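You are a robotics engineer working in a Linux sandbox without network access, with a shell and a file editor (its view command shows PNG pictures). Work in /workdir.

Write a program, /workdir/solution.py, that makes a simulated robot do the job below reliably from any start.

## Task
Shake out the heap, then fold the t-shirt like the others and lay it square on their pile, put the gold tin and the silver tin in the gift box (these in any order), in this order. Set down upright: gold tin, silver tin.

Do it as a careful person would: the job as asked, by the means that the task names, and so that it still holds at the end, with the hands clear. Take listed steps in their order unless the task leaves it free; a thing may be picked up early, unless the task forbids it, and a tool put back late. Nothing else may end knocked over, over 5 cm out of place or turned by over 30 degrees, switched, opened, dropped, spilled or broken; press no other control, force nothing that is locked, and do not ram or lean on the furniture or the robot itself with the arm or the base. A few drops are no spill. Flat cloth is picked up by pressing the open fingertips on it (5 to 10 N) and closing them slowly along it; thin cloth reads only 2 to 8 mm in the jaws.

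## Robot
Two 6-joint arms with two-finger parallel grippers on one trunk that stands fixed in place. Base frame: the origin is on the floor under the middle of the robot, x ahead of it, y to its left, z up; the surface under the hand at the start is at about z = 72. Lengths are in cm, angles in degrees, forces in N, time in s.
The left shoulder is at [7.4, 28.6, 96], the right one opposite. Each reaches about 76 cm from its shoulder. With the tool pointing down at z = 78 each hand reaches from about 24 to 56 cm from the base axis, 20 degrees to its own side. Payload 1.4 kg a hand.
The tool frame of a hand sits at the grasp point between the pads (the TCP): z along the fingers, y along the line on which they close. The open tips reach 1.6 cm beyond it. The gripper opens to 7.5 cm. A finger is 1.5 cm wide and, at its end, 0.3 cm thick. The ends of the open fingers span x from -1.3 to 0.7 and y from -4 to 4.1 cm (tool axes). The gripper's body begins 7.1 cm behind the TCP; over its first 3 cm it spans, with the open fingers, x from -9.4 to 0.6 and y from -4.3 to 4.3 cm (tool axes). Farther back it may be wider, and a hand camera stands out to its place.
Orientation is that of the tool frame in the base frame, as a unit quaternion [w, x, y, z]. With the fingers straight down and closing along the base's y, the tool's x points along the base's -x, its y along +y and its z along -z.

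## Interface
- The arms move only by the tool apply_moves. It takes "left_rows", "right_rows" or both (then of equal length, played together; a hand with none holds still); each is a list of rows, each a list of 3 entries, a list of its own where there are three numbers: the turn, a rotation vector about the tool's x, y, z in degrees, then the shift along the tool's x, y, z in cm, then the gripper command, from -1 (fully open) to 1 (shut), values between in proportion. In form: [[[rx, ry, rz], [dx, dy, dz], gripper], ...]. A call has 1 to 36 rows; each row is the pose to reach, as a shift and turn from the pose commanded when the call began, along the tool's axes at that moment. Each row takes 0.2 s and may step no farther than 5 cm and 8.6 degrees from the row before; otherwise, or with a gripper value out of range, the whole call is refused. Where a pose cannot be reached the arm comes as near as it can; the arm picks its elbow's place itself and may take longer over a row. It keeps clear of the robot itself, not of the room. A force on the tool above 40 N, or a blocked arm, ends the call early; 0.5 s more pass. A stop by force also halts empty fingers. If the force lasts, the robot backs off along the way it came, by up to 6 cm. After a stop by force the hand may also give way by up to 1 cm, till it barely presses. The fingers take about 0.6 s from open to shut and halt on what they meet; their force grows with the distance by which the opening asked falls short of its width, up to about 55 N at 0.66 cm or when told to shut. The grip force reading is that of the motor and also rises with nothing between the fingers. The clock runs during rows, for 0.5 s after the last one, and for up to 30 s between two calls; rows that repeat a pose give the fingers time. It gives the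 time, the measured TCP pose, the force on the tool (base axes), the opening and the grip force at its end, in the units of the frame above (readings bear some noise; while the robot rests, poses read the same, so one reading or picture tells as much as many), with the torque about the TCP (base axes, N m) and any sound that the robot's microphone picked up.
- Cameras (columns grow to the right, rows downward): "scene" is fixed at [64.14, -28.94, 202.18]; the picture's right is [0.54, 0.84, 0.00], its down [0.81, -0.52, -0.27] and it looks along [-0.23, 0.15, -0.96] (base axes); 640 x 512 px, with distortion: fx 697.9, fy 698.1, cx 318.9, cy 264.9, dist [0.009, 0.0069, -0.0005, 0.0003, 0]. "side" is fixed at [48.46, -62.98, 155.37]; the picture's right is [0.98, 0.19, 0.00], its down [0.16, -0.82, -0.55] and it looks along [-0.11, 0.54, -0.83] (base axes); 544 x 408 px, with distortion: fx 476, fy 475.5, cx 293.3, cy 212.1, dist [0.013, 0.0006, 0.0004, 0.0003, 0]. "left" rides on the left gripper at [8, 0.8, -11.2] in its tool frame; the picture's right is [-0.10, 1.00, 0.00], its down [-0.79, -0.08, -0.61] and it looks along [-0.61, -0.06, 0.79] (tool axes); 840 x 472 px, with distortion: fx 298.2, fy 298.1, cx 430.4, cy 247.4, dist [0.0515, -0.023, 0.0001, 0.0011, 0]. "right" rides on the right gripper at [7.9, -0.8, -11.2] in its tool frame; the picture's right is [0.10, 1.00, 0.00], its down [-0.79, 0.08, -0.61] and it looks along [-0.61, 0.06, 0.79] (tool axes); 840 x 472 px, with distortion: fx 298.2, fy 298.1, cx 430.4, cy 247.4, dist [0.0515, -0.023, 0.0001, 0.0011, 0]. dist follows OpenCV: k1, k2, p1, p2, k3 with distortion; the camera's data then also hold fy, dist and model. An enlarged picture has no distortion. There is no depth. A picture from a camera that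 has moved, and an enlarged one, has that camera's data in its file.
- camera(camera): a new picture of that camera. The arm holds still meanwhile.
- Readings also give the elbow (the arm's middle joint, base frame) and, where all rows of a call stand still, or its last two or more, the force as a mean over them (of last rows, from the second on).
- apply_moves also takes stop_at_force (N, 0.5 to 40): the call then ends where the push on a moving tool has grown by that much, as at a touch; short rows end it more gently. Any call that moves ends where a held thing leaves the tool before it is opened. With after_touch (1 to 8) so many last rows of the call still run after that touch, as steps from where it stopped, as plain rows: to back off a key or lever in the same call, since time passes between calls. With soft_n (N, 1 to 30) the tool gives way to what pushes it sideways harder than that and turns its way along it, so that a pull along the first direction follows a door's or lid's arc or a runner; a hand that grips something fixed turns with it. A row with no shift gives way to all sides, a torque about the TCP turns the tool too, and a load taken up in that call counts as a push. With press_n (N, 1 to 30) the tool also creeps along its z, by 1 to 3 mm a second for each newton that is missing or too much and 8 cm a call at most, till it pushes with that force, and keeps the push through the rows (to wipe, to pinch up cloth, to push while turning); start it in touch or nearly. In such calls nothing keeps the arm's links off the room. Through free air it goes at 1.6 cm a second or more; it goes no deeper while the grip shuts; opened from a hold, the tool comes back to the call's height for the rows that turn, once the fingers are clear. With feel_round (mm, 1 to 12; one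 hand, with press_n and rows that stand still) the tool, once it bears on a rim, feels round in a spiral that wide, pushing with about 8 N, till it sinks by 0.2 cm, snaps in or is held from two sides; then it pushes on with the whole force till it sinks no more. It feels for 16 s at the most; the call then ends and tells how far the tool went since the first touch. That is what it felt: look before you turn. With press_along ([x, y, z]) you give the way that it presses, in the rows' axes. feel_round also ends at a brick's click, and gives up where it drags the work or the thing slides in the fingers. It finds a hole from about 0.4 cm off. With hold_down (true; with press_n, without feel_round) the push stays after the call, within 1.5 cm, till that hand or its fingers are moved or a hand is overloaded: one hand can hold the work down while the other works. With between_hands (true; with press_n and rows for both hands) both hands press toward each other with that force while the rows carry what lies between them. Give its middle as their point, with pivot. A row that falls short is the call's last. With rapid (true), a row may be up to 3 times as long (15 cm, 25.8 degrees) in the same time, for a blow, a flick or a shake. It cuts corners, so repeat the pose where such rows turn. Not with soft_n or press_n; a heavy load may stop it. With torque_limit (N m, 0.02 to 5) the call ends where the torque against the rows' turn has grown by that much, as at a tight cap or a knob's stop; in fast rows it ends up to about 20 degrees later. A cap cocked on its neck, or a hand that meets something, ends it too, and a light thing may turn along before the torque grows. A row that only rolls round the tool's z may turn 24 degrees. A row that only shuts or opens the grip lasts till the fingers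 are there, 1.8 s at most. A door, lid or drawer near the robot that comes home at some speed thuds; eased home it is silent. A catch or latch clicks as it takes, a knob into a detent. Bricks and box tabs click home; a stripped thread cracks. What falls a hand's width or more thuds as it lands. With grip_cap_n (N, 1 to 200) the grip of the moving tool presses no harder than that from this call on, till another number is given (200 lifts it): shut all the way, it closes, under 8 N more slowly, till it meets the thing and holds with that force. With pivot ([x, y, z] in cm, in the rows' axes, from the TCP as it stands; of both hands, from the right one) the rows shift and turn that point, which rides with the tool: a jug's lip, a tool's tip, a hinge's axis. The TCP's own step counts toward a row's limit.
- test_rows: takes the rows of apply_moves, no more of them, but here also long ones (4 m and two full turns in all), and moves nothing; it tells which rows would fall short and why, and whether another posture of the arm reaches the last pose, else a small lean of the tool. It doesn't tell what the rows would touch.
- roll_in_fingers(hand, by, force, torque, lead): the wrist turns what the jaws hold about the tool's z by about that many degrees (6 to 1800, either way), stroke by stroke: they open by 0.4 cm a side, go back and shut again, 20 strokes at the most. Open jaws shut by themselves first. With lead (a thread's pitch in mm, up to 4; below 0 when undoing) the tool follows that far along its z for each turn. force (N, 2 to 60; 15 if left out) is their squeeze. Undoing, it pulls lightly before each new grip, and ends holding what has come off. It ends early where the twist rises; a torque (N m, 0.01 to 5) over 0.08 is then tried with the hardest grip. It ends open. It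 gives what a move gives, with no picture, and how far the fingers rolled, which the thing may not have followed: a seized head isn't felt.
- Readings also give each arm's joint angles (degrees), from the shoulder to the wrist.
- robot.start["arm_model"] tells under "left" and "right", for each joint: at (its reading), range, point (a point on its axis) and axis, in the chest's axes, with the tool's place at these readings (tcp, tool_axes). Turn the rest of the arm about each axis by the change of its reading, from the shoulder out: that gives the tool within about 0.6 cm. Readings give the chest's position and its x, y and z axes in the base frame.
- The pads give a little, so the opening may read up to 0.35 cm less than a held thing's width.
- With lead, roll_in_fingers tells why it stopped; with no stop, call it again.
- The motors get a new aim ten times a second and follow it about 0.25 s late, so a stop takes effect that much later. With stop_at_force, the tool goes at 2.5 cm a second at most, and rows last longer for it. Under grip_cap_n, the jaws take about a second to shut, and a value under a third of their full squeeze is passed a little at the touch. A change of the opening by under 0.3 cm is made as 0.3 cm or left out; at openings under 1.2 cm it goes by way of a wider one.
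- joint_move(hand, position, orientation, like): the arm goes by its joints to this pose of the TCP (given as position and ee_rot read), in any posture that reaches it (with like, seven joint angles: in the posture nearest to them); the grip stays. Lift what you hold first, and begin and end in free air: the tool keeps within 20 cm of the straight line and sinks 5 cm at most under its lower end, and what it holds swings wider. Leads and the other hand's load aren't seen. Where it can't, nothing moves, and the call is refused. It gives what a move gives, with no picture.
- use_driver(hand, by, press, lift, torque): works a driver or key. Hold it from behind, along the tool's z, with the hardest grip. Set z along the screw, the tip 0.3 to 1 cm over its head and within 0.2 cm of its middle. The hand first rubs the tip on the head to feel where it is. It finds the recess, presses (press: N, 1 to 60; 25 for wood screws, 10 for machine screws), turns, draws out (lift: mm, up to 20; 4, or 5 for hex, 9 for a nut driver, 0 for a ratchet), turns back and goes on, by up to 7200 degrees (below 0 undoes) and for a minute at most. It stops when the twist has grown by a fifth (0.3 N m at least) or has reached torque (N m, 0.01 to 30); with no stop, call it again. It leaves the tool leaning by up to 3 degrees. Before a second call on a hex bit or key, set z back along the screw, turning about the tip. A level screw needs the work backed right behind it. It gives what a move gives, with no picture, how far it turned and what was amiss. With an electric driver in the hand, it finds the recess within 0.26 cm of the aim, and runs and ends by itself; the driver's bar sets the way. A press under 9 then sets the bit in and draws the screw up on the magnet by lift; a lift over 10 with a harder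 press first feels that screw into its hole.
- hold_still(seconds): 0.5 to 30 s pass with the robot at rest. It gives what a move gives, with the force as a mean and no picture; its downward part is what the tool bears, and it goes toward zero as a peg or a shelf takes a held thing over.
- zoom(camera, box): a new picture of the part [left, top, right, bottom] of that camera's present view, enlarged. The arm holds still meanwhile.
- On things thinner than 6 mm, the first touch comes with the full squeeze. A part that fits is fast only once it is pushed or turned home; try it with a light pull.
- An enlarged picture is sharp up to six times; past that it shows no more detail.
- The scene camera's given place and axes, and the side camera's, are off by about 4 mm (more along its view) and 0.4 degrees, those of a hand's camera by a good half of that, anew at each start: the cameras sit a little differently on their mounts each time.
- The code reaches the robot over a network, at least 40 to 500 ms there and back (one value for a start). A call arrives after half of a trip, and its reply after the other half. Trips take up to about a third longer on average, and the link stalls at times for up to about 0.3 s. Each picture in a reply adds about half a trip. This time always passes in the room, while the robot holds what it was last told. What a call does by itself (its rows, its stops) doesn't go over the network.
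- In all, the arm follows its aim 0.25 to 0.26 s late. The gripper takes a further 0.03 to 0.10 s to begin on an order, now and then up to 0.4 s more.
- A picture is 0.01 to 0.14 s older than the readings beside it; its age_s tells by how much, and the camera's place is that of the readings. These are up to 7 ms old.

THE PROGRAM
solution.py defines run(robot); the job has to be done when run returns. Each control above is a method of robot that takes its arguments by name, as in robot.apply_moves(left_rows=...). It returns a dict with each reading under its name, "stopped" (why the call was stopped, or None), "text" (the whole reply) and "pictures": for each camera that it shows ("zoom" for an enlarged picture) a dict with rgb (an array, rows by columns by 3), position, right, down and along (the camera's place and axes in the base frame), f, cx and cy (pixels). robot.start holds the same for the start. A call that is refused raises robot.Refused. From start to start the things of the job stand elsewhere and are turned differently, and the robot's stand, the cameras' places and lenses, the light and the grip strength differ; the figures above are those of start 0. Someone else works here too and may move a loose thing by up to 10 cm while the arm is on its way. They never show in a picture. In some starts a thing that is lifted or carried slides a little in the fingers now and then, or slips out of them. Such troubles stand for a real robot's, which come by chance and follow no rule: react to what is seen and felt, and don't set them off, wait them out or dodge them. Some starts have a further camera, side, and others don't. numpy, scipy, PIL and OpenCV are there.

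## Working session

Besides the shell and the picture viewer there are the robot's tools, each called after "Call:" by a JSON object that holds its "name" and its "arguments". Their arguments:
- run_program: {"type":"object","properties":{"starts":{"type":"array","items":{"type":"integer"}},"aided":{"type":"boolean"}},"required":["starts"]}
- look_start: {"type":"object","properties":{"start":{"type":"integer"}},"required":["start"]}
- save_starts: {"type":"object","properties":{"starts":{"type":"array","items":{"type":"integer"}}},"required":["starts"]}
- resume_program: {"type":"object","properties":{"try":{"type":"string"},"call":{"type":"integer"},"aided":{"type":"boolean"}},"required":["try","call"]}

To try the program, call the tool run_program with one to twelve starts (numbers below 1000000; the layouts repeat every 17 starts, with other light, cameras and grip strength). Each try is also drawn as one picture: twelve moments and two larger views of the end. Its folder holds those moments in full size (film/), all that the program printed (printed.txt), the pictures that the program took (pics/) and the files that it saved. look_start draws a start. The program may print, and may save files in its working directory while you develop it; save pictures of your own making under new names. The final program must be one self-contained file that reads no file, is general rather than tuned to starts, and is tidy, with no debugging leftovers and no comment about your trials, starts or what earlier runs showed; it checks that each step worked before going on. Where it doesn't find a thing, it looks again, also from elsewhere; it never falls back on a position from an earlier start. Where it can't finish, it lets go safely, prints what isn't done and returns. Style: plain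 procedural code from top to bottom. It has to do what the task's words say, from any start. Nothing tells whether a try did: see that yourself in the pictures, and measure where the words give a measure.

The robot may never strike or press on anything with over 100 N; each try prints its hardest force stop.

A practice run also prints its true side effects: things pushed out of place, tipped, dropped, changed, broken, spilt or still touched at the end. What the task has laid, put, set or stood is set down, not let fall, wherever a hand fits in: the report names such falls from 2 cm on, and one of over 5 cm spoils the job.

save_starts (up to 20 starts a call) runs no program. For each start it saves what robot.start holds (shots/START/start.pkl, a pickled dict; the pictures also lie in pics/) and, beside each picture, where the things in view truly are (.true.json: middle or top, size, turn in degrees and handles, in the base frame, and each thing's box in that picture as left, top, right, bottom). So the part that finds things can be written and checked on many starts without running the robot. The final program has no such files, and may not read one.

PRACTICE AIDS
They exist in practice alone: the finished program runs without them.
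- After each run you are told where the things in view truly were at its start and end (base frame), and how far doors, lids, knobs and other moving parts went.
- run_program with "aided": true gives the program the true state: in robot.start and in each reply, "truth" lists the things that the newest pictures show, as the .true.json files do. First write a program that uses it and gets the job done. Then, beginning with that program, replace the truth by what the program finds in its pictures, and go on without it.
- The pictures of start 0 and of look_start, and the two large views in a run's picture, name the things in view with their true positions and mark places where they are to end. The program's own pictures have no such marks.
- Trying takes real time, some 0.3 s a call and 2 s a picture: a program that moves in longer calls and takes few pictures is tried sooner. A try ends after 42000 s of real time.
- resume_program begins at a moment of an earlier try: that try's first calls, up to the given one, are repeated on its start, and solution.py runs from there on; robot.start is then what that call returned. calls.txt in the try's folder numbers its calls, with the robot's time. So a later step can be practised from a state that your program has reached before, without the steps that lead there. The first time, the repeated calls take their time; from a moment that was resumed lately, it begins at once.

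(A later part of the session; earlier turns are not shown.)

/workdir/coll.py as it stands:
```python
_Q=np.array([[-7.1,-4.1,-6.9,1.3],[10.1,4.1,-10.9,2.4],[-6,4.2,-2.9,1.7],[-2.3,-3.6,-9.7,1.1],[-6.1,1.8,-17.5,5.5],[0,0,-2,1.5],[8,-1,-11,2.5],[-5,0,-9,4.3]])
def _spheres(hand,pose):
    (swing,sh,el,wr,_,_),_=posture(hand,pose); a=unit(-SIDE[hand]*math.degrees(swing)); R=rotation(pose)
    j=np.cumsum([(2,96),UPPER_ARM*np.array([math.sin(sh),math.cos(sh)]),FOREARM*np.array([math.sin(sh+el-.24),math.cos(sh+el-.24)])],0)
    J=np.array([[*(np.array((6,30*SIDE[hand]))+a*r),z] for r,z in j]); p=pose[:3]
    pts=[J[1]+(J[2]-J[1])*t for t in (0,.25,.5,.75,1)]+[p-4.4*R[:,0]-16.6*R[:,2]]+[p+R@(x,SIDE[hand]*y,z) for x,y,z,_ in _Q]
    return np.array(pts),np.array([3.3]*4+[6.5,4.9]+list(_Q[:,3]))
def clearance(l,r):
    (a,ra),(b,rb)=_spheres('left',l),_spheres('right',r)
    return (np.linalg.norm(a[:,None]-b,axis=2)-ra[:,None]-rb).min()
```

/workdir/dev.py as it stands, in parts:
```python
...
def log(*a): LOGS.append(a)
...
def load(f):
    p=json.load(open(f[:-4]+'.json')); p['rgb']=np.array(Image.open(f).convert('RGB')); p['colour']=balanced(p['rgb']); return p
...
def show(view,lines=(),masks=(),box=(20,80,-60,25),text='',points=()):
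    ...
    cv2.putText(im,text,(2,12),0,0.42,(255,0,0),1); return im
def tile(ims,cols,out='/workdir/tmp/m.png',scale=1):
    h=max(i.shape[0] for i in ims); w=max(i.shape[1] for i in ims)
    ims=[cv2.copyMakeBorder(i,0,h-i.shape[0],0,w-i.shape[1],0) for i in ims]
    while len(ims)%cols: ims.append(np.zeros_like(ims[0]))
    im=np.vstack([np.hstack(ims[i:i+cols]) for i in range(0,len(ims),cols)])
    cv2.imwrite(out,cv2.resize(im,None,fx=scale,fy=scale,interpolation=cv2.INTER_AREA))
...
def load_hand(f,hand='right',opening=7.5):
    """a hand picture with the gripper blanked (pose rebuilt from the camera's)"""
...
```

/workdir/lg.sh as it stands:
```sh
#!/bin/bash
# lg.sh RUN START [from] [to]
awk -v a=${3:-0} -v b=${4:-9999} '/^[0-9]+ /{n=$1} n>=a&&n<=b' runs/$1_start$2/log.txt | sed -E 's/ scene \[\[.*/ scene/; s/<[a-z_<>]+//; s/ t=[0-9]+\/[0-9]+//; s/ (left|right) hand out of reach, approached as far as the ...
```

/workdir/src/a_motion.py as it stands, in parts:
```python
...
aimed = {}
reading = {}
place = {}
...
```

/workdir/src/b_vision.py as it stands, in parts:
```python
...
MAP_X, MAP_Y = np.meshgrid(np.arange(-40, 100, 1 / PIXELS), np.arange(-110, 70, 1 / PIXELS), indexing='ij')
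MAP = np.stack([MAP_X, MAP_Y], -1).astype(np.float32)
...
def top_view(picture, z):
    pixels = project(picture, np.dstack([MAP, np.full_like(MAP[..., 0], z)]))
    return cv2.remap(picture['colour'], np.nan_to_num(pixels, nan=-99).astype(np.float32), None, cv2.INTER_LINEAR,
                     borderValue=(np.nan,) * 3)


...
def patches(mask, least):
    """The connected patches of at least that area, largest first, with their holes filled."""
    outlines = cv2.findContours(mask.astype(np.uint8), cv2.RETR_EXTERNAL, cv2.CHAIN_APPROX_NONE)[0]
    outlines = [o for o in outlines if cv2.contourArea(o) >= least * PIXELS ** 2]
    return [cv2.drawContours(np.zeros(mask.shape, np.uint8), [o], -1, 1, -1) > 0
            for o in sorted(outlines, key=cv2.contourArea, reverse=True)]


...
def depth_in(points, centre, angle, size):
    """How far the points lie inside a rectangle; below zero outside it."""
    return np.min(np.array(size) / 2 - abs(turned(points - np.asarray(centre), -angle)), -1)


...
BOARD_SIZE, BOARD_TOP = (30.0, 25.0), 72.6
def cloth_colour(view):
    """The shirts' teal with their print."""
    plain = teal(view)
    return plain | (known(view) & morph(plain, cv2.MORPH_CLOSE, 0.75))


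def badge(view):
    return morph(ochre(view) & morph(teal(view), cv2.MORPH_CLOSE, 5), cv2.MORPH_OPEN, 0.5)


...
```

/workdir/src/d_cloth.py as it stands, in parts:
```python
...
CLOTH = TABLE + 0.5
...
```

```bash
cd /workdir; for s in 1 3 5 6 9 11; do echo "== $s"; awk '/^[0-9]+ /{n=$1} /^(strip|spread|LAID|collar|take|TROUBLE|swap|HALF|side line)/{print n, $0}' runs/035_start$s/log.txt | tr -d "'," | cut -c1-80 | paste -sd'|' | cut -c1-2600; done
```

```text
== 1
31 strip 44.34 held S2:19 tip H0:5|41 strip 47.23 held H0:9 tip S2:8|49 spread 50.49 51.49 10.4|52 LAID 50.49 [S3:19 H0:11]|53 take {left: S2:0}|66 spread 51.28 52.28 12.6|69 LAID 51.28 [S2:2 H0:8]|70 take {left: S3:1}|77 spread 32.6 33.2 0.3|81 LAID 32.6 [S3:3 H0:6]|81 collar [57.8 -10.0] 91.31|82 take {right: S2:1}|95 spread 55.83 56.83 6.1|98 LAID 55.83 [S3:2 S2:3]|99 take {left: H0:3 right: H1:1}|107 spread 32.6 29.71 5.8|111 LAID 32.6 [H0:3 H1:3]|111 collar [62.2 -10.0] 0.06|116 swap H0:1 H1:10|122 TROUBLE a move was cut short|127 strip 46.83 held H0:2 tip S2:1|137 strip 47.93 held S2:1 tip S3:1|145 spread 52.07 53.07 10.4|148 LAID 52.07 [S3:2 S2:1]|149 take {left: H0:0 right: H1:0}|157 TROUBLE a move was cut short|160 spread 32.24 33.24 12.2|164 LAID 32.24 [H0:2 H1:3]|164 collar [63.0 -11.5] 0.0|169 swap H0:1 H1:4|175 TROUBLE a move was cut short|180 strip 45.64 held H0:2 tip S3:8|190 strip 45.47 held S3:20 tip H1:2|200 strip 44.5 held H1:1 tip S3:3|209 spread 54.38 55.38 7.8|212 LAID 54.38 [S3:4 H1:1]|213 take {right: S2:0}|224 spread 47.65 48.65 10.1|228 LAID 47.65 [S3:4 S2:3]|229 take {left: H0:1 right: H1:1}|237 spread 32.6 30.7 4.6|241 LAID 32.6 [H0:3 H1:3]|241 collar [61.8 -11.5] 3.56|246 swap H0:2 H1:4
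== 3
37 strip 27.97 held S2:14 tip H0:2|48 strip 47.43 held H0:2 tip S2:4|55 spread 50.39 51.39 7.1|59 LAID 50.39 [S2:4 H0:2]|60 take {right: S3:1}|71 spread 46.08 47.08 11.3|75 LAID 46.08 [S2:5 S3:3]|76 take {left: H1:1 right: H0:1}|84 spread 32.6 31.68 2.6|88 LAID 32.6 [H1:3 H0:4]|88 collar [62.5 -8.5] 4.06|94 swap H1:2 H0:1|104 spread 32.6 29.42 6.1|108 LAID 32.6 [H0:3 H1:3]|108 collar [61.5 -10.0] 0.0|114 swap H0:1 H1:3|124 spread 32.6 28.7 8.1|128 LAID 32.6 [H1:3 H0:10]|128 collar [62.0 -11.5] 34.5|129 take {right: S2:16}|137 TROUBLE the fingers did not catch the cloth|152 strip 43.22 held H1:4 tip S3:12|163 strip 44.16 held S3:20 tip H0:3|174 strip 43.85 held H0:6 tip S2:1|182 spread 49.71 50.71 8.0|186 LAID 49.71 [S2:3 H0:9]|187 take {right: S3:1}|197 spread 38.98 39.98 7.6|201 LAID 38.98 [S2:2 S3:2]|202 take {right: H1:12}|213 spread 43.23 44.23 9.1|217 LAID 43.23 [S2:3 H1:12]|218 take {right: H0:11}|229 spread 43.27 44.27 10.1|233 LAID 43.27 [S2:3 H0:12]|234 take {left: S3:2}
== 5
32 strip 26.71 held S2:20 tip H0:1|42 strip 44.99 held H0:2 tip S2:15|52 strip 44.28 held S3:22 tip H0:2|60 spread 47.91 48.91 9.4|63 LAID 47.91 [H0:7 S3:22]|64 take {right: S2:2}|76 spread 55.28 56.28 10.1|79 LAID 55.28 [H0:7 S2:3]|80 take {left: S3:9}|92 spread 47.39 48.39 11.2|95 LAID 47.39 [S3:10 S2:2]|96 take {left: H0:3 right: H1:1}|104 spread 32.6 31.18 3.6|107 LAID 32.6 [H0:3 H1:3]|107 collar [63.0 -8.5] 10.5|112 swap H0:3 H1:9|118 TROUBLE a move was cut short|123 strip 45.09 held H0:5 tip S2:10|133 strip 40.66 held S2:17 tip H0:3|143 strip 43.96 held H0:10 tip S2:9|151 spread 47.36 48.36 12.5|154 LAID 47.36 [S2:14 H0:12]|155 take {right: H1:14}|165 spread 39.19 40.19 8.3|168 LAID 39.19 [S2:15 H1:16]|169 take {left: H0:16}|172 TROUBLE a move was cut short|174 TROUBLE a move was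 cut short|178 TROUBLE a move was cut short|183 strip 47.1 held H1:11 tip S2:4|193 strip 45.6 held S3:12 tip H1:3|203 strip 44.23 held H1:3 tip S3:1|212 spread 51.59 52.59 10.5|215 LAID 51.59 [S3:7 H1:4]|216 take {right: S2:0}|224 TROUBLE the fingers did not catch the cloth|235 TROUBLE the fingers did not catch the cloth|243 TROUBLE the fingers did not catch the cloth|251 TROUBLE the fingers did not catch the cloth|259 TROUBLE the fingers did not catch the cloth|267 TROUBLE the fingers did not catch the cloth|275 TROUBLE the fingers did not catch the cloth|283 TROUBLE the fingers did not catch the cloth|291 TROUBLE the fingers did not catch the cloth|298 TROUBLE the shirt slipped out|306 TROUBLE the fingers did not catch the cloth|314 TROUBLE the fingers did not catch the cloth|322 TROUBLE the fingers did not catch the cloth|330 TROUBLE the fingers did not catch the cloth|338 TROUBLE the fingers did not catch the cloth|346 TROUBLE the fingers did not catch the cloth|354 TROUBLE the fingers did not catch the cloth|362 TROUBLE the fingers did not catch the cloth|370 TROUBLE the fingers did not catch the cloth|378 TROUBLE the fingers did not catch the cloth|386 TROUBLE the fingers did not catch the cloth|394 TROUBLE the fingers did not catch the cloth|402 TROUBLE the fingers did not catch the cloth|410 TROUBLE the fingers did not catch the cloth|418 TROUBLE the fingers did not catch the cloth|426 TROUBLE the fingers did not catch the cloth|434 TROUBLE the fingers did not catch the cloth|441 TROUBLE the shirt slipped out
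== 6
32 strip 27.16 held S2:10 tip S3:1|42 strip 48.99 held S3:2 tip H1:1|50 spread 54.41 55.41 6.4|53 LAID 54.41 [H1:2 S3:2]|54 take {left: S2:4}|65 spread 48.73 49.73 8.0|68 LAID 48.73 [S2:5 S3:2]|69 take {left: H1:1 right: H0:1}|77 spread 32.6 31.47 3.9|80 LAID 32.6 [H1:3 H0:3]|80 collar [63.0 -11.8] 15.31|81 take {right: S2:18}|93 spread 47.19 48.19 12.6|96 LAID 47.19 [H1:3 S3:14]|97 take {left: H0:0 right: S3:4}|105 spread 32.6 33.24 0.7|108 LAID 32.6 [H0:3 S3:4]|108 collar [57.8 -16.2] 56.81|109 take {right: S2:2}|122 spread 54.63 55.63 5.0|125 LAID 54.63 [H0:3 S2:3]|126 take {left: S3:3}|140 strip 50.82 held S2:3 tip H0:5|150 strip 46.55 held H0:3 tip S2:1|154 TROUBLE the shirt did not open out|158 spread 51.59 52.59 9.5|161 LAID 51.59 [S2:1 H0:3]|162 take {right: S3:10}|173 spread 44.87 45.87 10.2|176 LAID 44.87 [S2:2 S3:9]|177 take {left: H1:1 right: H0:1}|185 spread 32.6 31.5 2.2|188 LAID 32.6 [H1:3 H0:4]|188 collar [61.8 -11.8] 14.69|189 take {right: S3:21}|202 spread 52.62 53.62 9.3|205 LAID 52.62 [H1:3 S3:16]|206 take {left: H0:0}|218 spread 49.84 50.84 10.7|221 LAID 49.84 [H0:1 S3:21]|222 take {left: H1:1}|235 spread 51.94 52.94 9.6|238 LAID 51.94 [H1:3 S3:22]|239 take {left: H0:3}
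== 9
37 strip 30.24 held S2:13 tip H0:2|48 strip 45.43 held H0:2 tip S2:2|59 strip 43.71 held S2:2 tip S3:2|66 spread 45.14 46.14 9.7|70 LAID 45.14 [S3:4 S2:2]|71 take {left: H0:0 right: H1:1}|79 spread 32.6 30.89 4.6|83 LAID 32.6 [H0:3 H1:3]|83 collar [61.2 -10.0] 0.0|89 swap H0:2 H1:7|99 TROUBLE a move was cut short|101 spread 27.39 28.39 12.5|105 LAID 27.39 [H1:10 H0:2]|105 collar [64.2 -13.0] 44.44|106 take {right: S3:16}|114 TROUBLE the fingers did not catch the cloth|129 strip 45.9 held H1:7 tip S2:11|140 strip 45.57 held S2:14 tip H0:3|151 strip 46.57 held H0:3 tip S2:13|159 spread 51.62 52.62 9.9|163 LAID 51.62 [S2:12 H0:3]|164 take {left: S3:1}|175 spread 40.92 41.92 13.0|179 LAID 40.92 [S3:3 H0:3]|180 take {left: S2:3}|193 spread 55.58 56.58 6.9|197 LAID 55.58 [S2:4 H0:3]|198 take {right: S3:1}|209 spread 51.68 52.68 7.5|213 LAID 51.68 [S2:4 S3:3]|214 take {left: H1:0 right: H0:0}|222 spread 32.6 31.48 5.4|226 LAID 32.6 [H1:3 H0:3]|226 collar [62.8 -10.0] 0.0|232 swap H1:2 H0:11|238 TROUBLE a move was cut short|244 strip 48.76 held H1:2 tip S3:2|255 strip 46.28 held S3:2 tip S2:2|263 spread 50.73 51.73 12.3
== 11
32 strip 23.98 held H1:9 tip S2:3|42 strip 46.66 held S2:2 tip H0:4|50 spread 53.08 54.08 7.6|53 LAID 53.08 [H0:4 S2:2]|54 take {left: S3:5}|67 spread 51.25 52.25 13.3|70 LAID 51.25 [S3:4 S2:2]|71 take {left: H0:1 right: H1:2}|79 spread 32.6 32.36 3.3|83 LAID 32.6 [H0:4 H1:1]|83 collar [66.2 -20.0] 56.56|84 take {right: S3:20}|97 spread 51.62 52.62 11.0|100 LAID 51.62 [H0:2 S3:20]|101 take {right: S2:2}|111 spread 54.18 55.18 1.6|114 LAID 54.18 [H0:2 S2:2]|115 take {left: S3:6}|123 TROUBLE the fingers did not catch the cloth|128 strip 45.24 held S2:3 tip H0:7|138 strip 39.86 held H0:7 tip S2:3|148 strip 41.47 held S2:6 tip H0:4|158 strip 42.99 held H0:6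 tip S2:3|166 spread 49.09 50.09 10.0|169 LAID 49.09 [S2:3 H0:7]|170 take {right: S3:1}|182 spread 52.17 53.17 11.4|185 LAID 52.17 [S2:3 S3:1]|186 take {left: H1:1 right: H0:1}|194 spread 32.6 31.76 4.1|198 LAID 32.6 [H1:3 H0:2]|198 collar [62.5 -17.0] 0.0|203 swap H1:3 H0:2|214 TROUBLE the fingers did not catch the cloth|219 strip 41.69 held H1:2 tip S2:5|229 strip 44.7 held S2:19 tip H1:2|239 strip 44.12 held H1:2 tip S3:2|248 spread 53.94 54.94 8.8|251 LAID 53.94 [S3:2 H1:2]|252 take {right: S2:1}
```

```bash
cd /workdir && cat > dv.py <<'EOF'
"""dv.py RUN cols scale start:call ... [box] -> montage of dumps"""
import sys,glob,cv2,numpy as np
run,cols,sc=sys.argv[1],int(sys.argv[2]),float(sys.argv[3]); box=(22,72,-48,22); ims=[]
for a in sys.argv[4:]:
    if a.startswith('box'): box=eval(a[3:]); continue
    s,cs=a.split(':')
    for c in cs.split(','):
        fs=sorted(glob.glob(f'runs/{run}_start{s}/v_*_shirt.png')+glob.glob(f'runs/{run}_start{s}/v_*_laid.png'))
        num=lambda f:int(f.split('v_')[1][:3])
        if '-' in c: lo,hi=map(int,c.split('-')); fs=[f for f in fs if lo<=num(f)<=hi]
        else: fs=[min(fs,key=lambda f:abs(num(f)-int(c)))]
        for f in fs:
            im=cv2.imread(f)[(95-box[1])*4:(95-box[0])*4,(45-box[3])*4:(45-box[2])*4]
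            im=cv2.resize(im,None,fx=sc,fy=sc,interpolation=cv2.INTER_AREA if sc<1 else cv2.INTER_CUBIC)
            cv2.putText(im,f'{s}:{num(f)}',(2,12),0,0.45,(0,0,255),1); ims.append(im)
while len(ims)%cols: ims.append(ims[0]*0)
cv2.imwrite('tmp/m.png',np.vstack([np.hstack(ims[i:i+cols]) for i in range(0,len(ims),cols)]))
EOF
python3 dv.py 035 4 1.1 1:111,164,241 3:88,108,128 5:107 6:80,188 9:83 11:83,198
```

```text
(no output)
```

View /workdir/tmp/m.png

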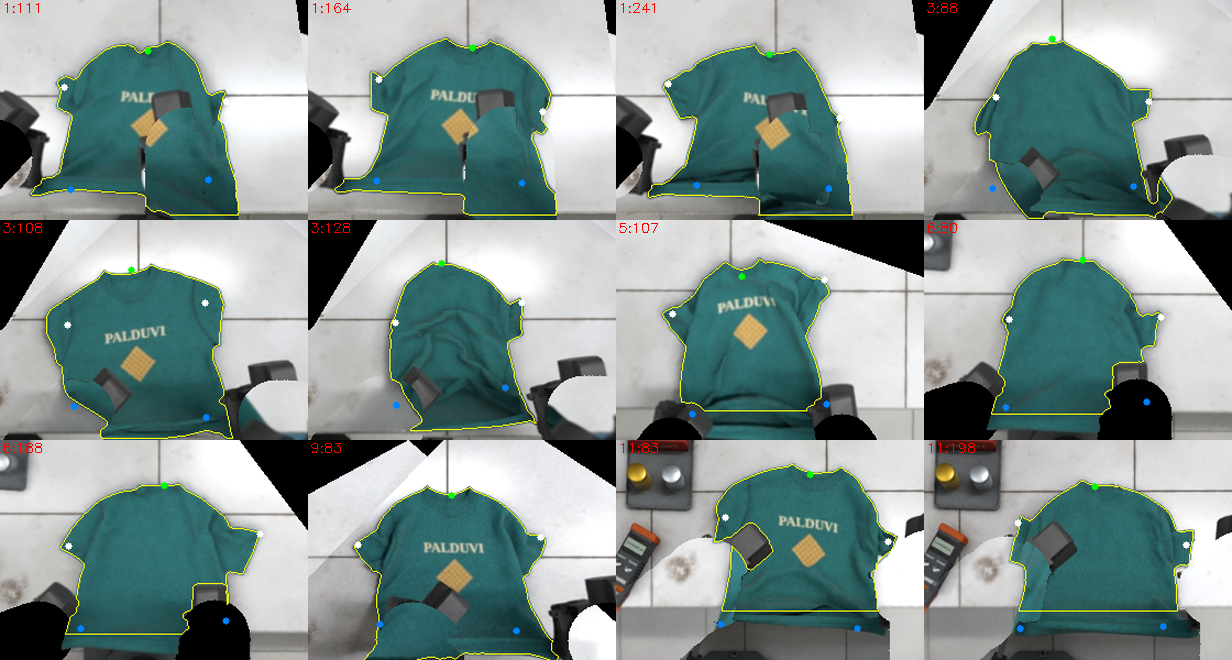

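```bash
cd /workdir && python3 dv.py 035 5 0.9 1:116,169,246 3:94,114 5:112 9:89,232 11:203 5:224 1:98,148,228 3:75,201 5:95 6:68,176 9:70,213 11:70,185 1:69 6:96 9:179; ./lg.sh 035 1 112 123; ./lg.sh 035 1 155 158
```

```text
112 carry l 32.0,5.0,76.0,-44,36,0 e-0.2,3.0,0.3 3° F1,-0,1 w0.33 | r 56.0,-3.0,76.0,28,26,0 e-1.4,-2.3,0.1 2° F-2,-0,-0 w0.40
113 let_go l 31.8,8.0,76.6,-44,36,0 e-0.4,0.3,-0.6 1° F-1,-1,-0 w3.04 | r 54.6,-5.3,76.4,28,26,0 e0.4,0.2,0.0 1° F-2,-0,1 w3.00
114 let_go l 31.4,8.3,86.0,-44,36,0 e-0.6,0.5,-0.8 1° F0,1,0 w3.04 | r 55.0,-5.1,86.4,28,26,0 e-0.1,-0.1,-1.3 1° F0,0,-1 w3.00
115 park l 26.0,42.0,100.0,31,6,0 e-0.2,-0.4,0.4 1° F-1,-0,-1 w3.04 | r 22.0,-54.0,100.0,-56,8,0 e0.2,-0.2,0.8 0° F0,1,1 w3.00
116 see_shirt scene
swap H0:1 H1:10
117 pinch r 32.1,8.6,78.9,0,0,0 e0.5,0.5,1.1 1° F-0,-0,2 w7.49
118 measure_misfit right
misfit right [33.0, 9.1] [-0.2, -1.0] 10.55
119 pinch r 32.8,8.1,76.4,0,0,0 e-0.3,0.1,0.0 1° F1,2,1 w2.97
120 pinch r 32.8,8.1,76.4,0,0,0 e-0.4,-0.8,-1.5 1° F1,0,-2 w0.40
121 carry r 36.0,-10.9,84.0,32,0,-32 e0.2,0.3,0.3 1° F1,1,0 w0.40
122 pinch l 50.4,-1.2,78.9,-33,16,0 e1.1,0.4,3.7 2° F-0,2,-0 w7.49
    TEXT  (row 14: the arm would meet the other arm; short by 2.4 cm and 0.0 degrees)
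TROUBLE a move was cut short
123 park l 26.0,42.0,100.0,31,6,0 e0.6,-0.2,-0.4 2° F1,0,-0 w7.49
    TEXT  the left forearm leant on something, up to 4 N
155 pinch l 53.3,4.5,76.4,-27,14,0 e-0.5,0.1,-1.4 2° F-2,2,-0 w2.97 | r 50.5,-23.8,76.4,8,0,0 e0.3,-0.1,0.2 1° F-1,-0,-0 w3.04
156 pinch l 53.3,4.5,76.4,-27,14,0 e-0.4,-0.0,-1.1 3° F3,-2,-1 w0.20 | r 50.5,-23.8,76.4,8,0,0 e-0.8,0.3,-1.9 1° F1,0,0 w0.46
157 carry l 48.0,6.3,123.0,-29,66,17 e5.5,-1.9,-39.8 54° F2,-2,-1 w0.20 | r 48.0,-26.3,123.0,5,58,7 e1.6,2.7,-40.6 59° F-1,-0,-0 w0.46
    TEXT  (row 2: the arm can't take that pose from this posture; short by 1.1 cm and 0.0 degrees)
TROUBLE a move was cut short
158 carry l 48.0,5.0,123.0,-31,66,19 e-0.1,-0.2,-0.5 2° F1,-1,0 w0.20 | r 48.0,-25.0,123.0,7,58,5 e0.4,0.2,-0.0 3° F-2,0,-1 w0.46
```

View /workdir/tmp/m.png

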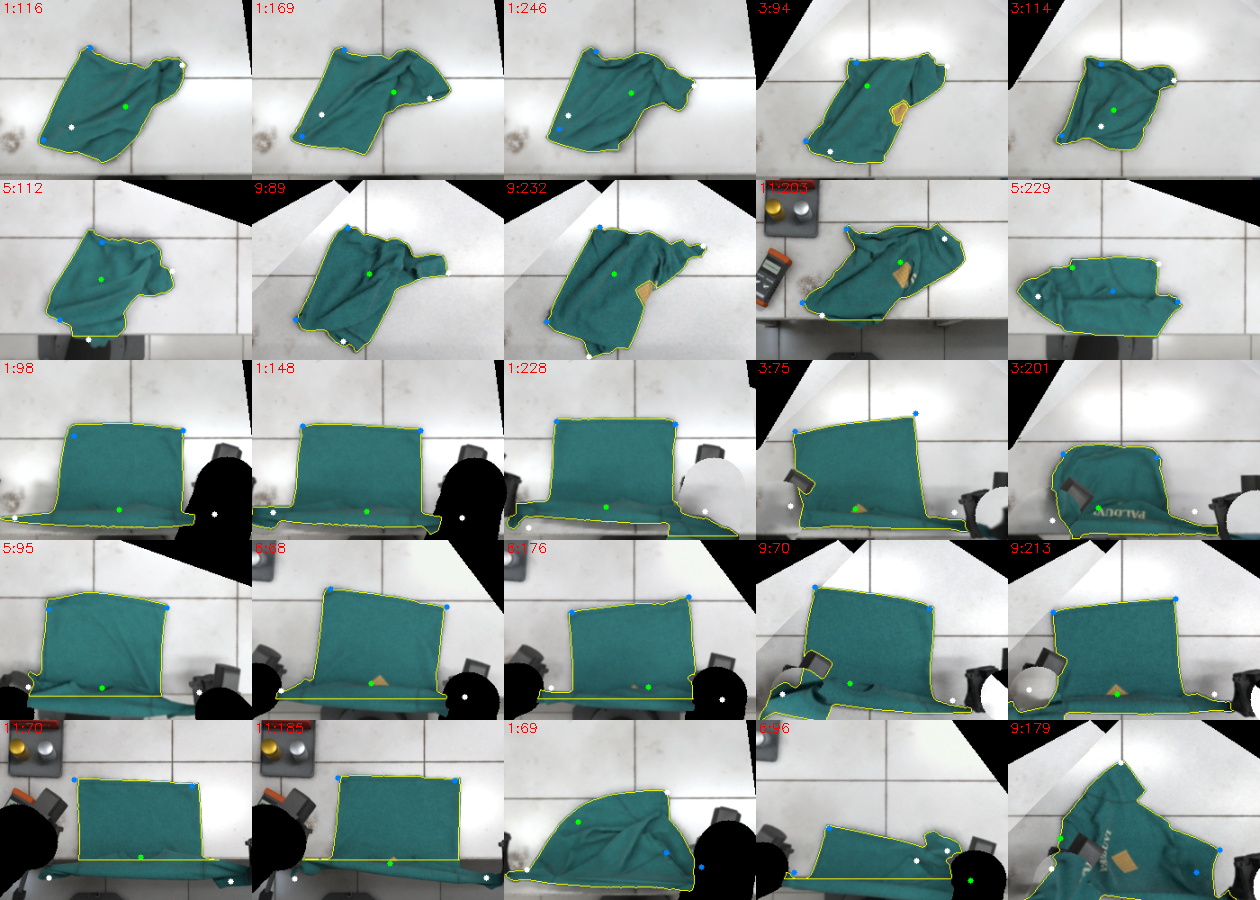

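```bash
cd /workdir && W=200 ./lg.sh 035 5 169 178; ./lg.sh 035 5 220 235 | grep -v "park\|let_go\|see_"; for s in 1 3 5 6 9 11; do echo == $s; awk '/^[0-9]+ /{n=$1; nm=$2} /TEXT/{print n, nm, $0}' runs/035_start$s/log.txt | sed -E 's/ (left|right) hand out of reach, approached as far as the arm can: row [0-9]+//; s/\|? ?stops so far.*N//; s/ +TEXT +/ /' | awk 'NF>2' | cut -c1-170 | head -12; done
```

```text
169 carry l 36.2,7.6,76.0,-37,0,25 e-1.1,1.1,-0.0 2° F-3,1,1 w0.25 | r 36.2,-27.6,76.0,5,0,7 e-0.4,-0.8,0.2 2° F-1,0,0 w0.15
take {'left': 'H0:16'}
170 let_go l 35.2,8.7,76.3,-37,0,25 e0.2,0.2,-0.3 1° F-0,1,0 w2.94
171 let_go l 35.4,8.8,86.0,-37,0,25 e-0.4,0.2,-0.9 2° F-0,0,-1 w2.94
172 pinch l 45.4,-18.8,78.5,-50,42,0 e-0.1,1.0,5.8 3° F-1,2,0 w7.47
    TEXT  (row 8: the arm would meet the other arm; short by 1.3 cm and 2.0 degrees)
TROUBLE a move was cut short
173 park l 26.0,42.0,100.0,31,6,0 e19.5,-60.0,-15.4 85° F-3,2,1 w7.47
    TEXT  (row 1: the arm would meet the other arm; short by 3.3 cm and 0.0 degrees)
174 carry r 42.2,-9.2,131.0,30,76,0 e-4.8,-20.2,-39.1 72° F8,-12,-10 w0.15
    TEXT  (row 5: the arm would meet the other arm; short by 1.1 cm and 2.0 degrees)
TROUBLE a move was cut short
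175 park l 26.0,42.0,100.0,31,6,0 e-0.6,2.2,-6.4 1° F0,-0,0 w7.47
176 carry r 42.2,-7.9,131.0,31,76,0 e-4.3,-4.1,1.9 9° F-0,0,-2 w0.15
177 shake r 42.2,-7.9,131.0,31,76,0 e-4.4,-3.4,2.1 9° F1,0,1 w0.15
178 carry r 42.2,-41.0,77.0,-17,0,0 e6.7,7.6,-1.3 10° F-3,1,0 w0.15
TROUBLE a move was cut short
220 measure_misfit right
misfit right [50.1, -19.0] [-0.5, 0.5] 8.51
221 pinch r 49.6,-18.5,76.4,14,0,0 e-0.6,-0.3,-1.6 2° F2,0,-1 w2.94
222 pinch r 49.6,-18.5,76.4,14,0,0 e-0.4,0.0,-0.6 2° F1,-1,-2 w0.06
TROUBLE the fingers did not catch the cloth
225 take_far_corners l 42.2,8.0,76.0,-31,0,0 e-0.4,0.5,0.0 1° F0,1,-1 w0.34
230 pinch r 41.7,18.5,78.7,53,30,0 e0.2,-0.3,0.4 1° F-2,-2,-0 w7.25
231 measure_misfit right
misfit right [40.9, 17.1] [1.8, 4.5] 39.56
232 pinch r 42.2,20.9,76.2,53,34,0 e0.1,0.1,0.1 1° F1,1,-0 w4.03
233 pinch r 42.2,20.9,76.2,53,34,0 e0.5,-0.5,-0.8 1° F-3,-3,1 w0.00
TROUBLE the fingers did not catch the cloth
== 1
122 pinch<swap_hands (row 14: the arm would meet the other arm; short by 2.4 cm and 0.0 degrees)
123 park<take_far_corners the left forearm leant on something, up to 4 N
157 carry<spread (row 2: the arm can't take that pose from this posture; short by 1.1 cm and 0.0 degrees)
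175 pinch<swap_hands (row 14: the arm would meet the other arm; short by 2.3 cm and 0.0 degrees)
== 3
== 5
118 pinch<swap_hands (row 11: the arm would meet the other arm; short by 0.6 cm and 1.0 degrees)
172 pinch<open_out (row 8: the arm would meet the other arm; short by 1.3 cm and 2.0 degrees)
173 park<take_far_corners (row 1: the arm would meet the other arm; short by 3.3 cm and 0.0 degrees)
174 carry<draw_out (row 5: the arm would meet the other arm; short by 1.1 cm and 2.0 degrees)
297 pinch<take_far_corners stopped in row 3 (right hand): the force on the tool passed its limit at 40 N (the readings are from after the (the readings are from after the
440 pinch<take_far_corners stopped in row 2 (right hand): the force on the tool passed its limit at 40 N (the readings are from after the (the readings are from after the
== 6
== 9
97 pinch<swap_hands (row 2: the arm would meet the other arm; short by 1.2 cm and 1.0 degrees)
98 pinch<swap_hands (row 1: the arm would meet the other arm; short by 1.3 cm and 1.0 degrees)
99 carry<spread (row 1: the arm would meet the other arm; short by 2.0 cm and 0.0 degrees)
238 pinch<swap_hands (row 13: the arm would meet the other arm; short by 1.1 cm and 0.0 degrees)
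== 11
```

```bash
cd /workdir && W=200 ./lg.sh 035 5 293 298; for s in 1 3 5 6 9 11; do echo == $s; for h in left right; do grep "^misfit $h" runs/035_start$s/log.txt | head -13 | tr -d ',[]' | awk '{printf "(%.0f %.0f) %.1f %.1f c%.0f; ", $3,$4,$5,$6,$7}'; echo; done; done; ls runs/035_start5/pics | sed -n '100,125p' | paste -sd' '; sed -n '228,234p' runs/035_start5/calls.txt
```

```text
293 see_shirt scene
294 pinch r 41.9,20.8,78.7,54,34,0 e0.4,-0.5,0.5 1° F1,0,0 w7.50
295 measure_misfit right
misfit right [40.7, 17.3] [1.8, 4.5] 32.02
296 pinch r 41.9,21.1,76.2,54,34,0 e0.3,0.4,0.1 1° F-2,-2,1 w4.00
297 pinch r 41.9,21.1,76.2,54,34,0 e0.4,0.4,-0.6 1° F-0,-1,2 w4.00
    TEXT stopped in row 3 (right hand): the force on the tool passed its limit at 40 N (the readings are from after the (the readings are from after the stop); the commanded pose is now the measured o
298 carry r 42.2,15.8,131.0,52,96,0 e-0.2,-0.5,-0.2 1° F0,1,1 w0.00
TROUBLE the shirt slipped out
== 1
(42 6) -0.2 -2.8 c24; (46 -2) 0.2 -3.5 c8; (50 -21) 1.8 -4.5 c65; (52 1) 1.5 -2.8 c9; (43 8) -0.2 -1.5 c24; (52 6) 1.8 -2.0 c24; (35 4) -0.5 -2.5 c27; (54 6) 2.0 -2.2 c22; 
(38 4) -1.0 -0.5 c13; (56 -20) -0.2 -0.8 c42; (51 -27) -0.2 -0.8 c12; (33 9) -0.2 -1.0 c11; (53 5) -0.0 -0.0 c34; (51 -23) -0.5 -0.5 c7; (34 9) -0.8 -0.5 c16; (38 5) -0.5 -0.5 c23; (43 5) -0.8 -0.5 c38; (46 -18) -0.5 -0.2 c16; (53 -24) -1.0 -0.5 c18; (34 8) -0.8 -0.5 c13; 
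== 3
(42 7) 1.0 -0.2 c33; (50 10) 0.2 -0.2 c9; (53 -5) 1.8 -0.8 c43; (54 -1) 0.2 -3.5 c65; (37 3) 1.2 -0.8 c26; 
(35 -14) 0.2 0.8 c22; (43 -19) 0.8 0.2 c11; (54 -20) 1.0 -0.0 c12; (32 6) 0.5 0.2 c29; (34 6) 0.8 0.2 c33; (60 -7) 2.5 3.2 c11; (35 8) 0.2 0.8 c19; (42 2) 1.0 1.0 c25; (40 4) 0.2 -0.0 c21; (44 -13) 0.8 1.0 c31; (47 -5) -0.0 2.0 c15; (46 -14) 0.2 1.2 c22; 
== 5
(39 5) -0.8 -2.0 c48; (48 -5) -0.8 -1.0 c10; (54 7) -1.0 -1.8 c10; (41 4) -1.0 -1.5 c51; (41 4) -1.0 -1.5 c27; 
(37 -15) 0.8 1.0 c14; (38 4) -0.0 2.0 c66; (51 -23) 0.8 0.2 c24; (53 -22) 1.5 -0.8 c24; (36 7) 0.5 1.2 c18; (42 5) 2.8 2.2 c107; (47 0) 2.0 2.8 c46; (45 -14) 0.8 1.8 c15; (37 6) 1.2 3.0 c20; (42 4) 1.8 2.0 c18; (50 -19) -0.5 0.5 c9; (41 17) 1.8 4.5 c40; (41 17) 1.8 4.5 c34; 
== 6
(32 4) -0.0 -2.0 c21; (53 -6) -0.2 -2.8 c25; (56 -0) 0.8 -2.2 c12; (41 1) 0.2 -1.0 c12; (47 -4) 0.8 -2.0 c15; (47 2) 0.8 -2.0 c23; (50 2) 1.2 -1.5 c5; (40 -1) 0.5 -3.0 c41; (46 -4) 0.8 -4.0 c14; (39 -5) -3.2 -4.5 c48; 
(36 -17) -0.2 -1.0 c6; (52 -30) -1.0 -0.8 c12; (61 -10) -0.0 -0.5 c26; (37 -32) 0.5 0.2 c52; (56 -24) -0.2 -1.0 c14; (48 6) 1.0 -0.8 c17; (43 -21) -1.2 -0.5 c5; (54 -28) -0.8 -1.0 c10; (60 -18) -0.2 -1.0 c30; 
== 9
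(34 3) -0.2 -0.8 c11; (57 4) 0.5 -0.5 c18; (53 -1) 1.0 -4.2 c115; (44 6) -0.0 -0.8 c12; (36 -8) -0.8 -4.0 c20; (57 -8) 0.8 -1.5 c9; (51 8) -0.0 -0.8 c12; (49 6) -0.0 -0.8 c17; 
(38 -10) -0.0 1.2 c9; (50 5) 0.8 2.2 c42; (52 -26) -0.2 0.8 c5; (33 8) -0.0 1.8 c17; (62 -18) 3.2 2.0 c12; (36 10) -0.0 3.0 c20; (46 5) 1.2 2.2 c30; (43 5) -0.2 1.8 c37; (42 -23) -0.0 1.0 c15; (54 -23) -0.0 0.2 c9; (33 8) -0.2 1.8 c11; (47 9) 0.2 2.5 c29; 
== 11
(42 -1) -0.5 -0.8 c14; (51 -10) 0.8 -2.8 c15; (54 -2) 1.5 0.8 c11; (49 -12) -4.5 4.5 c80; (41 -5) -0.8 -1.2 c26; (55 -4) 0.8 -2.0 c16; (57 -5) 3.5 2.5 c93; (46 -3) -0.2 -1.0 c24; 
(38 -24) -0.2 1.0 c36; (52 -32) -1.0 2.2 c9; (64 -18) 0.8 0.8 c15; (48 -38) -3.0 3.5 c7; (52 -2) 2.8 1.5 c24; (48 -8) 0.8 1.0 c29; (55 -7) 0.8 1.2 c31; (49 -31) -0.2 2.2 c44; (54 -34) -0.5 0.2 c19; (38 6) 0.5 0.5 c13; (48 -6) 0.5 0.8 c28; (47 -3) 0.8 1.0 c30; 
261_right.png 267_scene.json 267_scene.png 269_right.json 269_right.png 275_scene.json 275_scene.png 277_right.json 277_right.png 283_scene.json 283_scene.png 285_right.json 285_right.png 291_scene.json 291_scene.png 293_right.json 293_right.png 299_scene.json 299_scene.png 301_right.json 301_right.png 307_scene.json 307_scene.png 309_right.json 309_right.png 315_scene.json
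228 432.6 s apply_moves
229 432.7 s camera
230 437.2 s apply_moves
231 437.2 s camera
232 438.3 s apply_moves
233 441.6 s apply_moves
234 442.4 s apply_moves
```

```bash
cd /workdir && cat >> dev.py <<'EOF'
def pic_of(run,s,call):
    """the file of the picture taken at my log index"""
    import re
    cams=[int(l.split()[0]) for l in open(f'/workdir/runs/{run}_start{s}/log.txt') if re.match(r'\d+ \S* ?(scene|side|left|right)( |$)',l)]
    fs=[f for f in sorted(glob.glob(f'/workdir/runs/{run}_start{s}/pics/*.png')) if '/000_' not in f]
    return fs[cams.index(call)]
def state_of(run,s,call):
    f=max(x for x in glob.glob(f'/workdir/runs/{run}_start{s}/d_*.pkl') if int(x.split('d_')[-1][:3])<=call)
    d=pickle.load(open(f,'rb')); v=np.full((*MAP_X.shape,3),np.nan,np.float32); v[200:540,140:620]=d['view']
    place.update(d['place']); aimed.update(d['aimed']); reading.update(d['reading'])
    zone=(MAP_X>place['edge']-1)&(depth_in(MAP,*place['pile'][:2],BOARD_SIZE)<-1)
    return v,patches((cloth_colour(v)|badge(v))&zone,60)[0],d['truth']
EOF
cat > tmp/t.py <<'EOF'
exec(open('dev.py').read())
ims=[]
for s,c,h,sp in ((5,231,'right',(41,17)),(5,220,'right',(50,-19)),(3,134,'right',(60,-7)),(11,120,'left',(49,-12))):
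    for d in range(-2,3):
        try: f=pic_of('035',s,c+d)
        except ValueError: continue
        if h in f: break
    p=load_hand(f,h); ims.append(cv2.resize(p['rgb'][::-1,::-1,::-1],(420,240)))
    b=(sp[0]-15,sp[0]+15,sp[1]-15,sp[1]+15)
    a=show(top_view(p,CLOTH),box=b,points=[sp]); v,m,t=state_of('035',s,c)
    ims.append(cv2.resize(np.hstack([a,show(v,box=b,points=[sp])]),None,fx=2,fy=2))
tile(ims,2)
EOF
python3 tmp/t.py; ./lg.sh 035 3 132 136 | cut -c1-110; ./lg.sh 035 11 118 121 | cut -c1-110;  ./lg.sh 035 9 109 112 | cut -c1-110; ./lg.sh 035 11 209 212 | cut -c1-110
```

```text
132 pinch r 60.1,-7.3,78.7,23,30,0 e1.0,-0.6,1.8 2° F-1,-1,-0 w7.50
133 measure_misfit right
misfit right [60.1, -7.2] [2.5, 3.2] 10.78
134 pinch r 61.9,-4.2,76.2,23,32,0 e-0.5,0.2,-0.6 1° F-2,-0,-0 w2.98
135 pinch r 61.9,-4.2,76.2,23,32,0 e-0.7,0.4,-1.6 1° F2,0,-1 w0.00
136 let_go r 61.2,-3.8,74.9,23,32,0 e0.1,0.0,-0.1 1° F0,1,-1 w2.99
118 pinch l 49.3,-13.2,78.6,-44,34,0 e0.7,-0.0,2.5 2° F1,0,1 w7.49
119 measure_misfit left
misfit left [49.2, -12.2] [-4.5, 4.5] 80.39
120 pinch l 44.1,-7.1,76.1,-44,34,0 e0.4,-0.7,-1.2 2° F2,-1,-0 w3.04
121 pinch l 44.1,-7.1,76.1,-44,34,0 e-0.8,0.4,-1.2 1° F1,-2,-1 w0.00
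109 pinch r 61.6,-17.3,78.7,12,28,0 e0.5,0.3,1.8 2° F1,-1,2 w7.48
110 measure_misfit right
misfit right [62.4, -18.1] [3.2, 2.0] 11.53
111 pinch r 64.9,-16.3,76.2,12,30,0 e-0.4,-0.1,-0.5 1° F-3,1,1 w2.96
112 pinch r 64.9,-16.3,76.2,12,30,0 e-0.2,-0.5,-1.8 1° F-0,0,0 w0.00
209 pinch l 56.5,-4.7,78.6,-34,38,0 e0.9,0.1,1.9 2° F2,-2,0 w7.49
210 measure_misfit left
misfit left [57.1, -4.7] [3.5, 2.5] 92.7
211 pinch l 59.8,-1.6,76.1,-34,38,0 e-0.8,-0.3,-0.8 1° F-1,0,1 w2.96
212 pinch l 59.8,-1.6,76.1,-34,38,0 e-0.0,-0.3,-1.1 1° F-0,-0,1 w0.00
```

View /workdir/tmp/m.png

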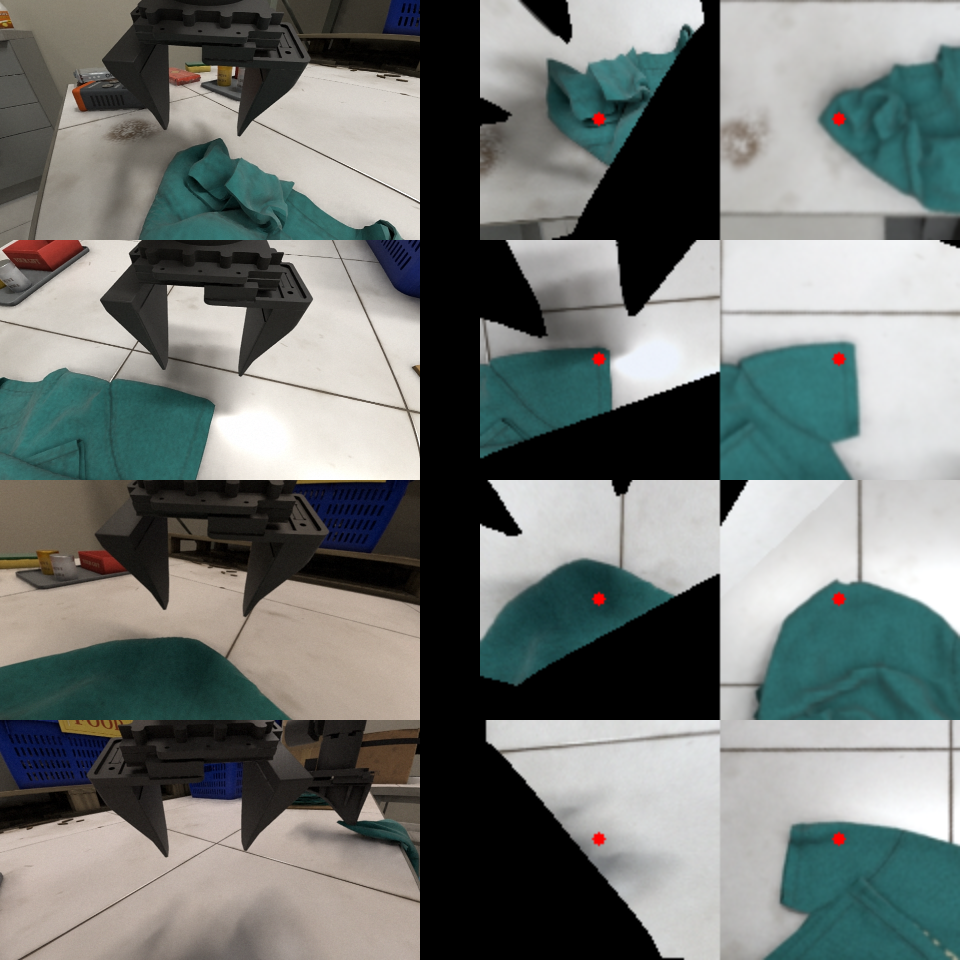

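```bash
cd /workdir && for s in 8 12 28; do echo == $s; awk '/^[0-9]+ /{n=$1; nm=$2} /^board/{b=$0} /^TRUE/{print n, nm, b, $0} /^(scene pile|pile for)/{print} /TEXT/{print n,$0}' runs/035_start$s/log.txt | sed -E "s/'shirt ([0-9])',/s\1/g; s/'t board',/B/; s/<[a-z_]+//" | tr -d '[],' | cut -c1-190; done; grep -o "w0.0[0-9]" runs/035_start5/log.txt | sort | uniq -c | paste -sd' '
```

```text
== 8
32 slide_board board 46.8 -83.0 -4.0 46.0 -81.8 -1.5 8.68 TRUE s2 46.0 -79.8 -92.0 s1 46.4 -79.3 -90.0 s0 45.8 -80.2 -93.0 B 46.0 -79.9 -92.0
34 slide_board board 46.0 -81.8 -1.5 45.8 -84.0 -1.5 0.38 TRUE s2 46.0 -79.8 -92.0 s1 46.4 -79.3 -90.0 s0 45.8 -80.2 -93.0 B 46.0 -79.9 -92.0
44 slide_board board 49.2 -68.9 -36.58 50.2 -69.0 -27.08 6.11 TRUE s2 50.0 -67.9 -117.0 s1 50.6 -67.4 -116.0 s0 49.9 -67.6 -119.0 B 50.0 -68.0 -117.0
46 slide_board board 50.2 -69.0 -27.08 50.5 -68.5 -26.58 5.62 TRUE s2 50.0 -67.9 -117.0 s1 50.6 -67.4 -116.0 s0 49.9 -67.6 -119.0 B 50.0 -68.0 -117.0
56 slide_board board 47.1 -53.1 -52.72 48.0 -59.8 -44.22 6.18 TRUE s2 48.0 -59.2 -134.0 s1 48.6 -58.9 -133.0 s0 47.8 -59.0 -135.0 B 47.9 -59.3 -134.0
58 slide_board board 48.0 -59.8 -44.22 47.8 -60.2 -44.72 5.96 TRUE s2 48.0 -59.2 -134.0 s1 48.6 -58.9 -133.0 s0 47.8 -59.0 -135.0 B 47.9 -59.3 -134.0
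60 slide_board board 47.8 -60.2 -44.72 48.2 -59.8 -44.72 4.55 TRUE s2 48.0 -59.2 -134.0 s1 48.6 -58.9 -133.0 s0 47.8 -59.0 -135.0 B 47.9 -59.3 -134.0
70 slide_board board 44.7 -43.2 -63.2 50.8 -50.2 -45.2 0.38 TRUE s2 47.4 -54.5 -142.0 s1 48.0 -54.4 -141.0 s0 47.2 -54.4 -143.0 B 47.3 -54.6 -142.0
== 12
67 slide_board board 36.2 -77.2 -25.5 38.0 -78.5 -22.5 7.58 TRUE s2 38.8 -77.5 -110.0 s1 39.3 -77.5 -109.0 s0 38.6 -77.7 -111.0 B 38.7 -77.6 -110.0
69 slide_board board 38.0 -78.5 -22.5 38.2 -79.0 -22.0 3.36 TRUE s2 38.8 -77.5 -110.0 s1 39.3 -77.5 -109.0 s0 38.6 -77.7 -111.0 B 38.7 -77.6 -110.0
79 slide_board board 48.2 -69.4 -58.55 48.5 -69.5 -47.05 6.94 TRUE s2 49.2 -68.9 -136.0 s1 49.9 -68.7 -135.0 s0 49.0 -68.8 -137.0 B 49.2 -69.0 -136.0
81 slide_board board 48.5 -69.5 -47.05 48.5 -69.5 -48.55 4.96 TRUE s2 49.2 -68.9 -136.0 s1 49.9 -68.7 -135.0 s0 49.0 -68.8 -137.0 B 49.2 -69.0 -136.0
91 slide_board board 49.9 -52.9 -71.21 50.2 -60.0 -52.21 3.78 TRUE s2 50.4 -61.6 -150.0 s1 51.0 -61.7 -149.0 s0 50.2 -61.6 -152.0 B 50.3 -61.6 -150.0
93 slide_board board 50.2 -60.0 -52.21 49.5 -62.2 -63.21 8.1 TRUE s2 50.4 -61.6 -150.0 s1 51.0 -61.7 -149.0 s0 50.2 -61.6 -152.0 B 50.3 -61.6 -150.0
95 slide_board board 49.5 -62.2 -63.21 49.2 -62.0 -63.21 3.85 TRUE s2 50.4 -61.6 -150.0 s1 51.0 -61.7 -149.0 s0 50.2 -61.6 -152.0 B 50.3 -61.6 -150.0
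105 slide_board board 48.0 -44.2 -75.23 52.8 -51.2 -50.73 0.04 TRUE s2 50.2 -54.8 -158.0 s1 50.8 -55.1 -157.0 s0 50.3 -54.9 -160.0 B 50.1 -54.8 -158.0
111 slide_board board 49.5 -53.8 -74.0 49.5 -55.2 -70.5 9.51 TRUE s2 50.2 -54.8 -158.0 s1 50.8 -55.1 -157.0 s0 50.3 -54.9 -160.0 B 50.1 -54.8 -158.0
113 slide_board board 49.5 -55.2 -70.5 49.2 -55.0 -71.0 3.05 TRUE s2 50.2 -54.8 -158.0 s1 50.8 -55.1 -157.0 s0 50.3 -54.9 -160.0 B 50.1 -54.8 -158.0
123 slide_board board 45.5 -37.3 -73.97 52.5 -44.2 -101.97 -3.25 TRUE s2 50.1 -53.3 -160.0 s1 50.8 -53.7 -159.0 s0 50.3 -53.4 -162.0 B 50.0 -53.3 -160.0
129 slide_board board 49.5 -52.2 -75.5 49.2 -53.8 -72.0 9.49 TRUE s2 50.1 -53.3 -160.0 s1 50.8 -53.7 -159.0 s0 50.3 -53.4 -162.0 B 50.0 -53.3 -160.0
131 slide_board board 49.2 -53.8 -72.0 49.2 -53.5 -72.5 3.15 TRUE s2 50.1 -53.3 -160.0 s1 50.8 -53.7 -159.0 s0 50.3 -53.4 -162.0 B 50.0 -53.3 -160.0
141 slide_board board 45.0 -36.0 -74.2 52.0 -43.0 -102.2 -3.45 TRUE s2 49.9 -51.8 -161.0 s1 50.8 -52.2 -160.0 s0 50.2 -51.9 -163.0 B 49.8 -51.8 -162.0
== 28
48 slide_board board 54.5 -72.8 16.5 56.5 -71.8 17.0 8.74 TRUE s2 56.3 -74.2 -77.0 s1 56.9 -73.0 -76.0 s0 56.5 -73.7 -79.0 B 56.3 -74.3 -77.0
50 slide_board board 56.5 -71.8 17.0 56.0 -73.8 17.0 2.57 TRUE s2 56.3 -74.2 -77.0 s1 56.9 -73.0 -76.0 s0 56.5 -73.7 -79.0 B 56.3 -74.3 -77.0
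60 slide_board board 44.5 -60.8 -12.48 51.5 -67.5 -3.48 4.25 TRUE s2 51.8 -69.0 -94.0 s1 52.2 -68.7 -93.0 s0 51.6 -69.5 -95.0 B 51.8 -69.1 -94.0
62 slide_board board 51.5 -67.5 -3.48 51.5 -67.5 -0.48 7.66 TRUE s2 51.8 -69.0 -94.0 s1 52.2 -68.7 -93.0 s0 51.6 -69.5 -95.0 B 51.8 -69.1 -94.0
64 slide_board board 51.5 -67.5 -0.48 51.5 -67.2 1.02 0.58 TRUE s2 51.8 -69.0 -94.0 s1 52.2 -68.7 -93.0 s0 51.6 -69.5 -95.0 B 51.8 -69.1 -94.0
74 slide_board board 44.5 -53.9 -29.29 49.5 -60.5 -16.29 6.84 TRUE s2 49.0 -62.5 -111.0 s1 49.6 -62.4 -110.0 s0 48.9 -62.6 -112.0 B 49.0 -62.6 -111.0
76 slide_board board 49.5 -60.5 -16.29 49.0 -60.8 -16.29 6.29 TRUE s2 49.0 -62.5 -111.0 s1 49.6 -62.4 -110.0 s0 48.9 -62.6 -112.0 B 49.0 -62.6 -111.0
78 slide_board board 49.0 -60.8 -16.29 49.0 -62.2 -16.79 5.78 TRUE s2 49.0 -62.5 -111.0 s1 49.6 -62.4 -110.0 s0 48.9 -62.6 -112.0 B 49.0 -62.6 -111.0
88 slide_board board 44.4 -46.2 -42.51 50.8 -53.2 -15.01 -0.15 TRUE s2 48.4 -60.0 -118.0 s1 49.0 -59.4 -116.0 s0 48.2 -59.7 -119.0 B 48.4 -60.1 -117.0
     29 w0.00       1 w0.06
```

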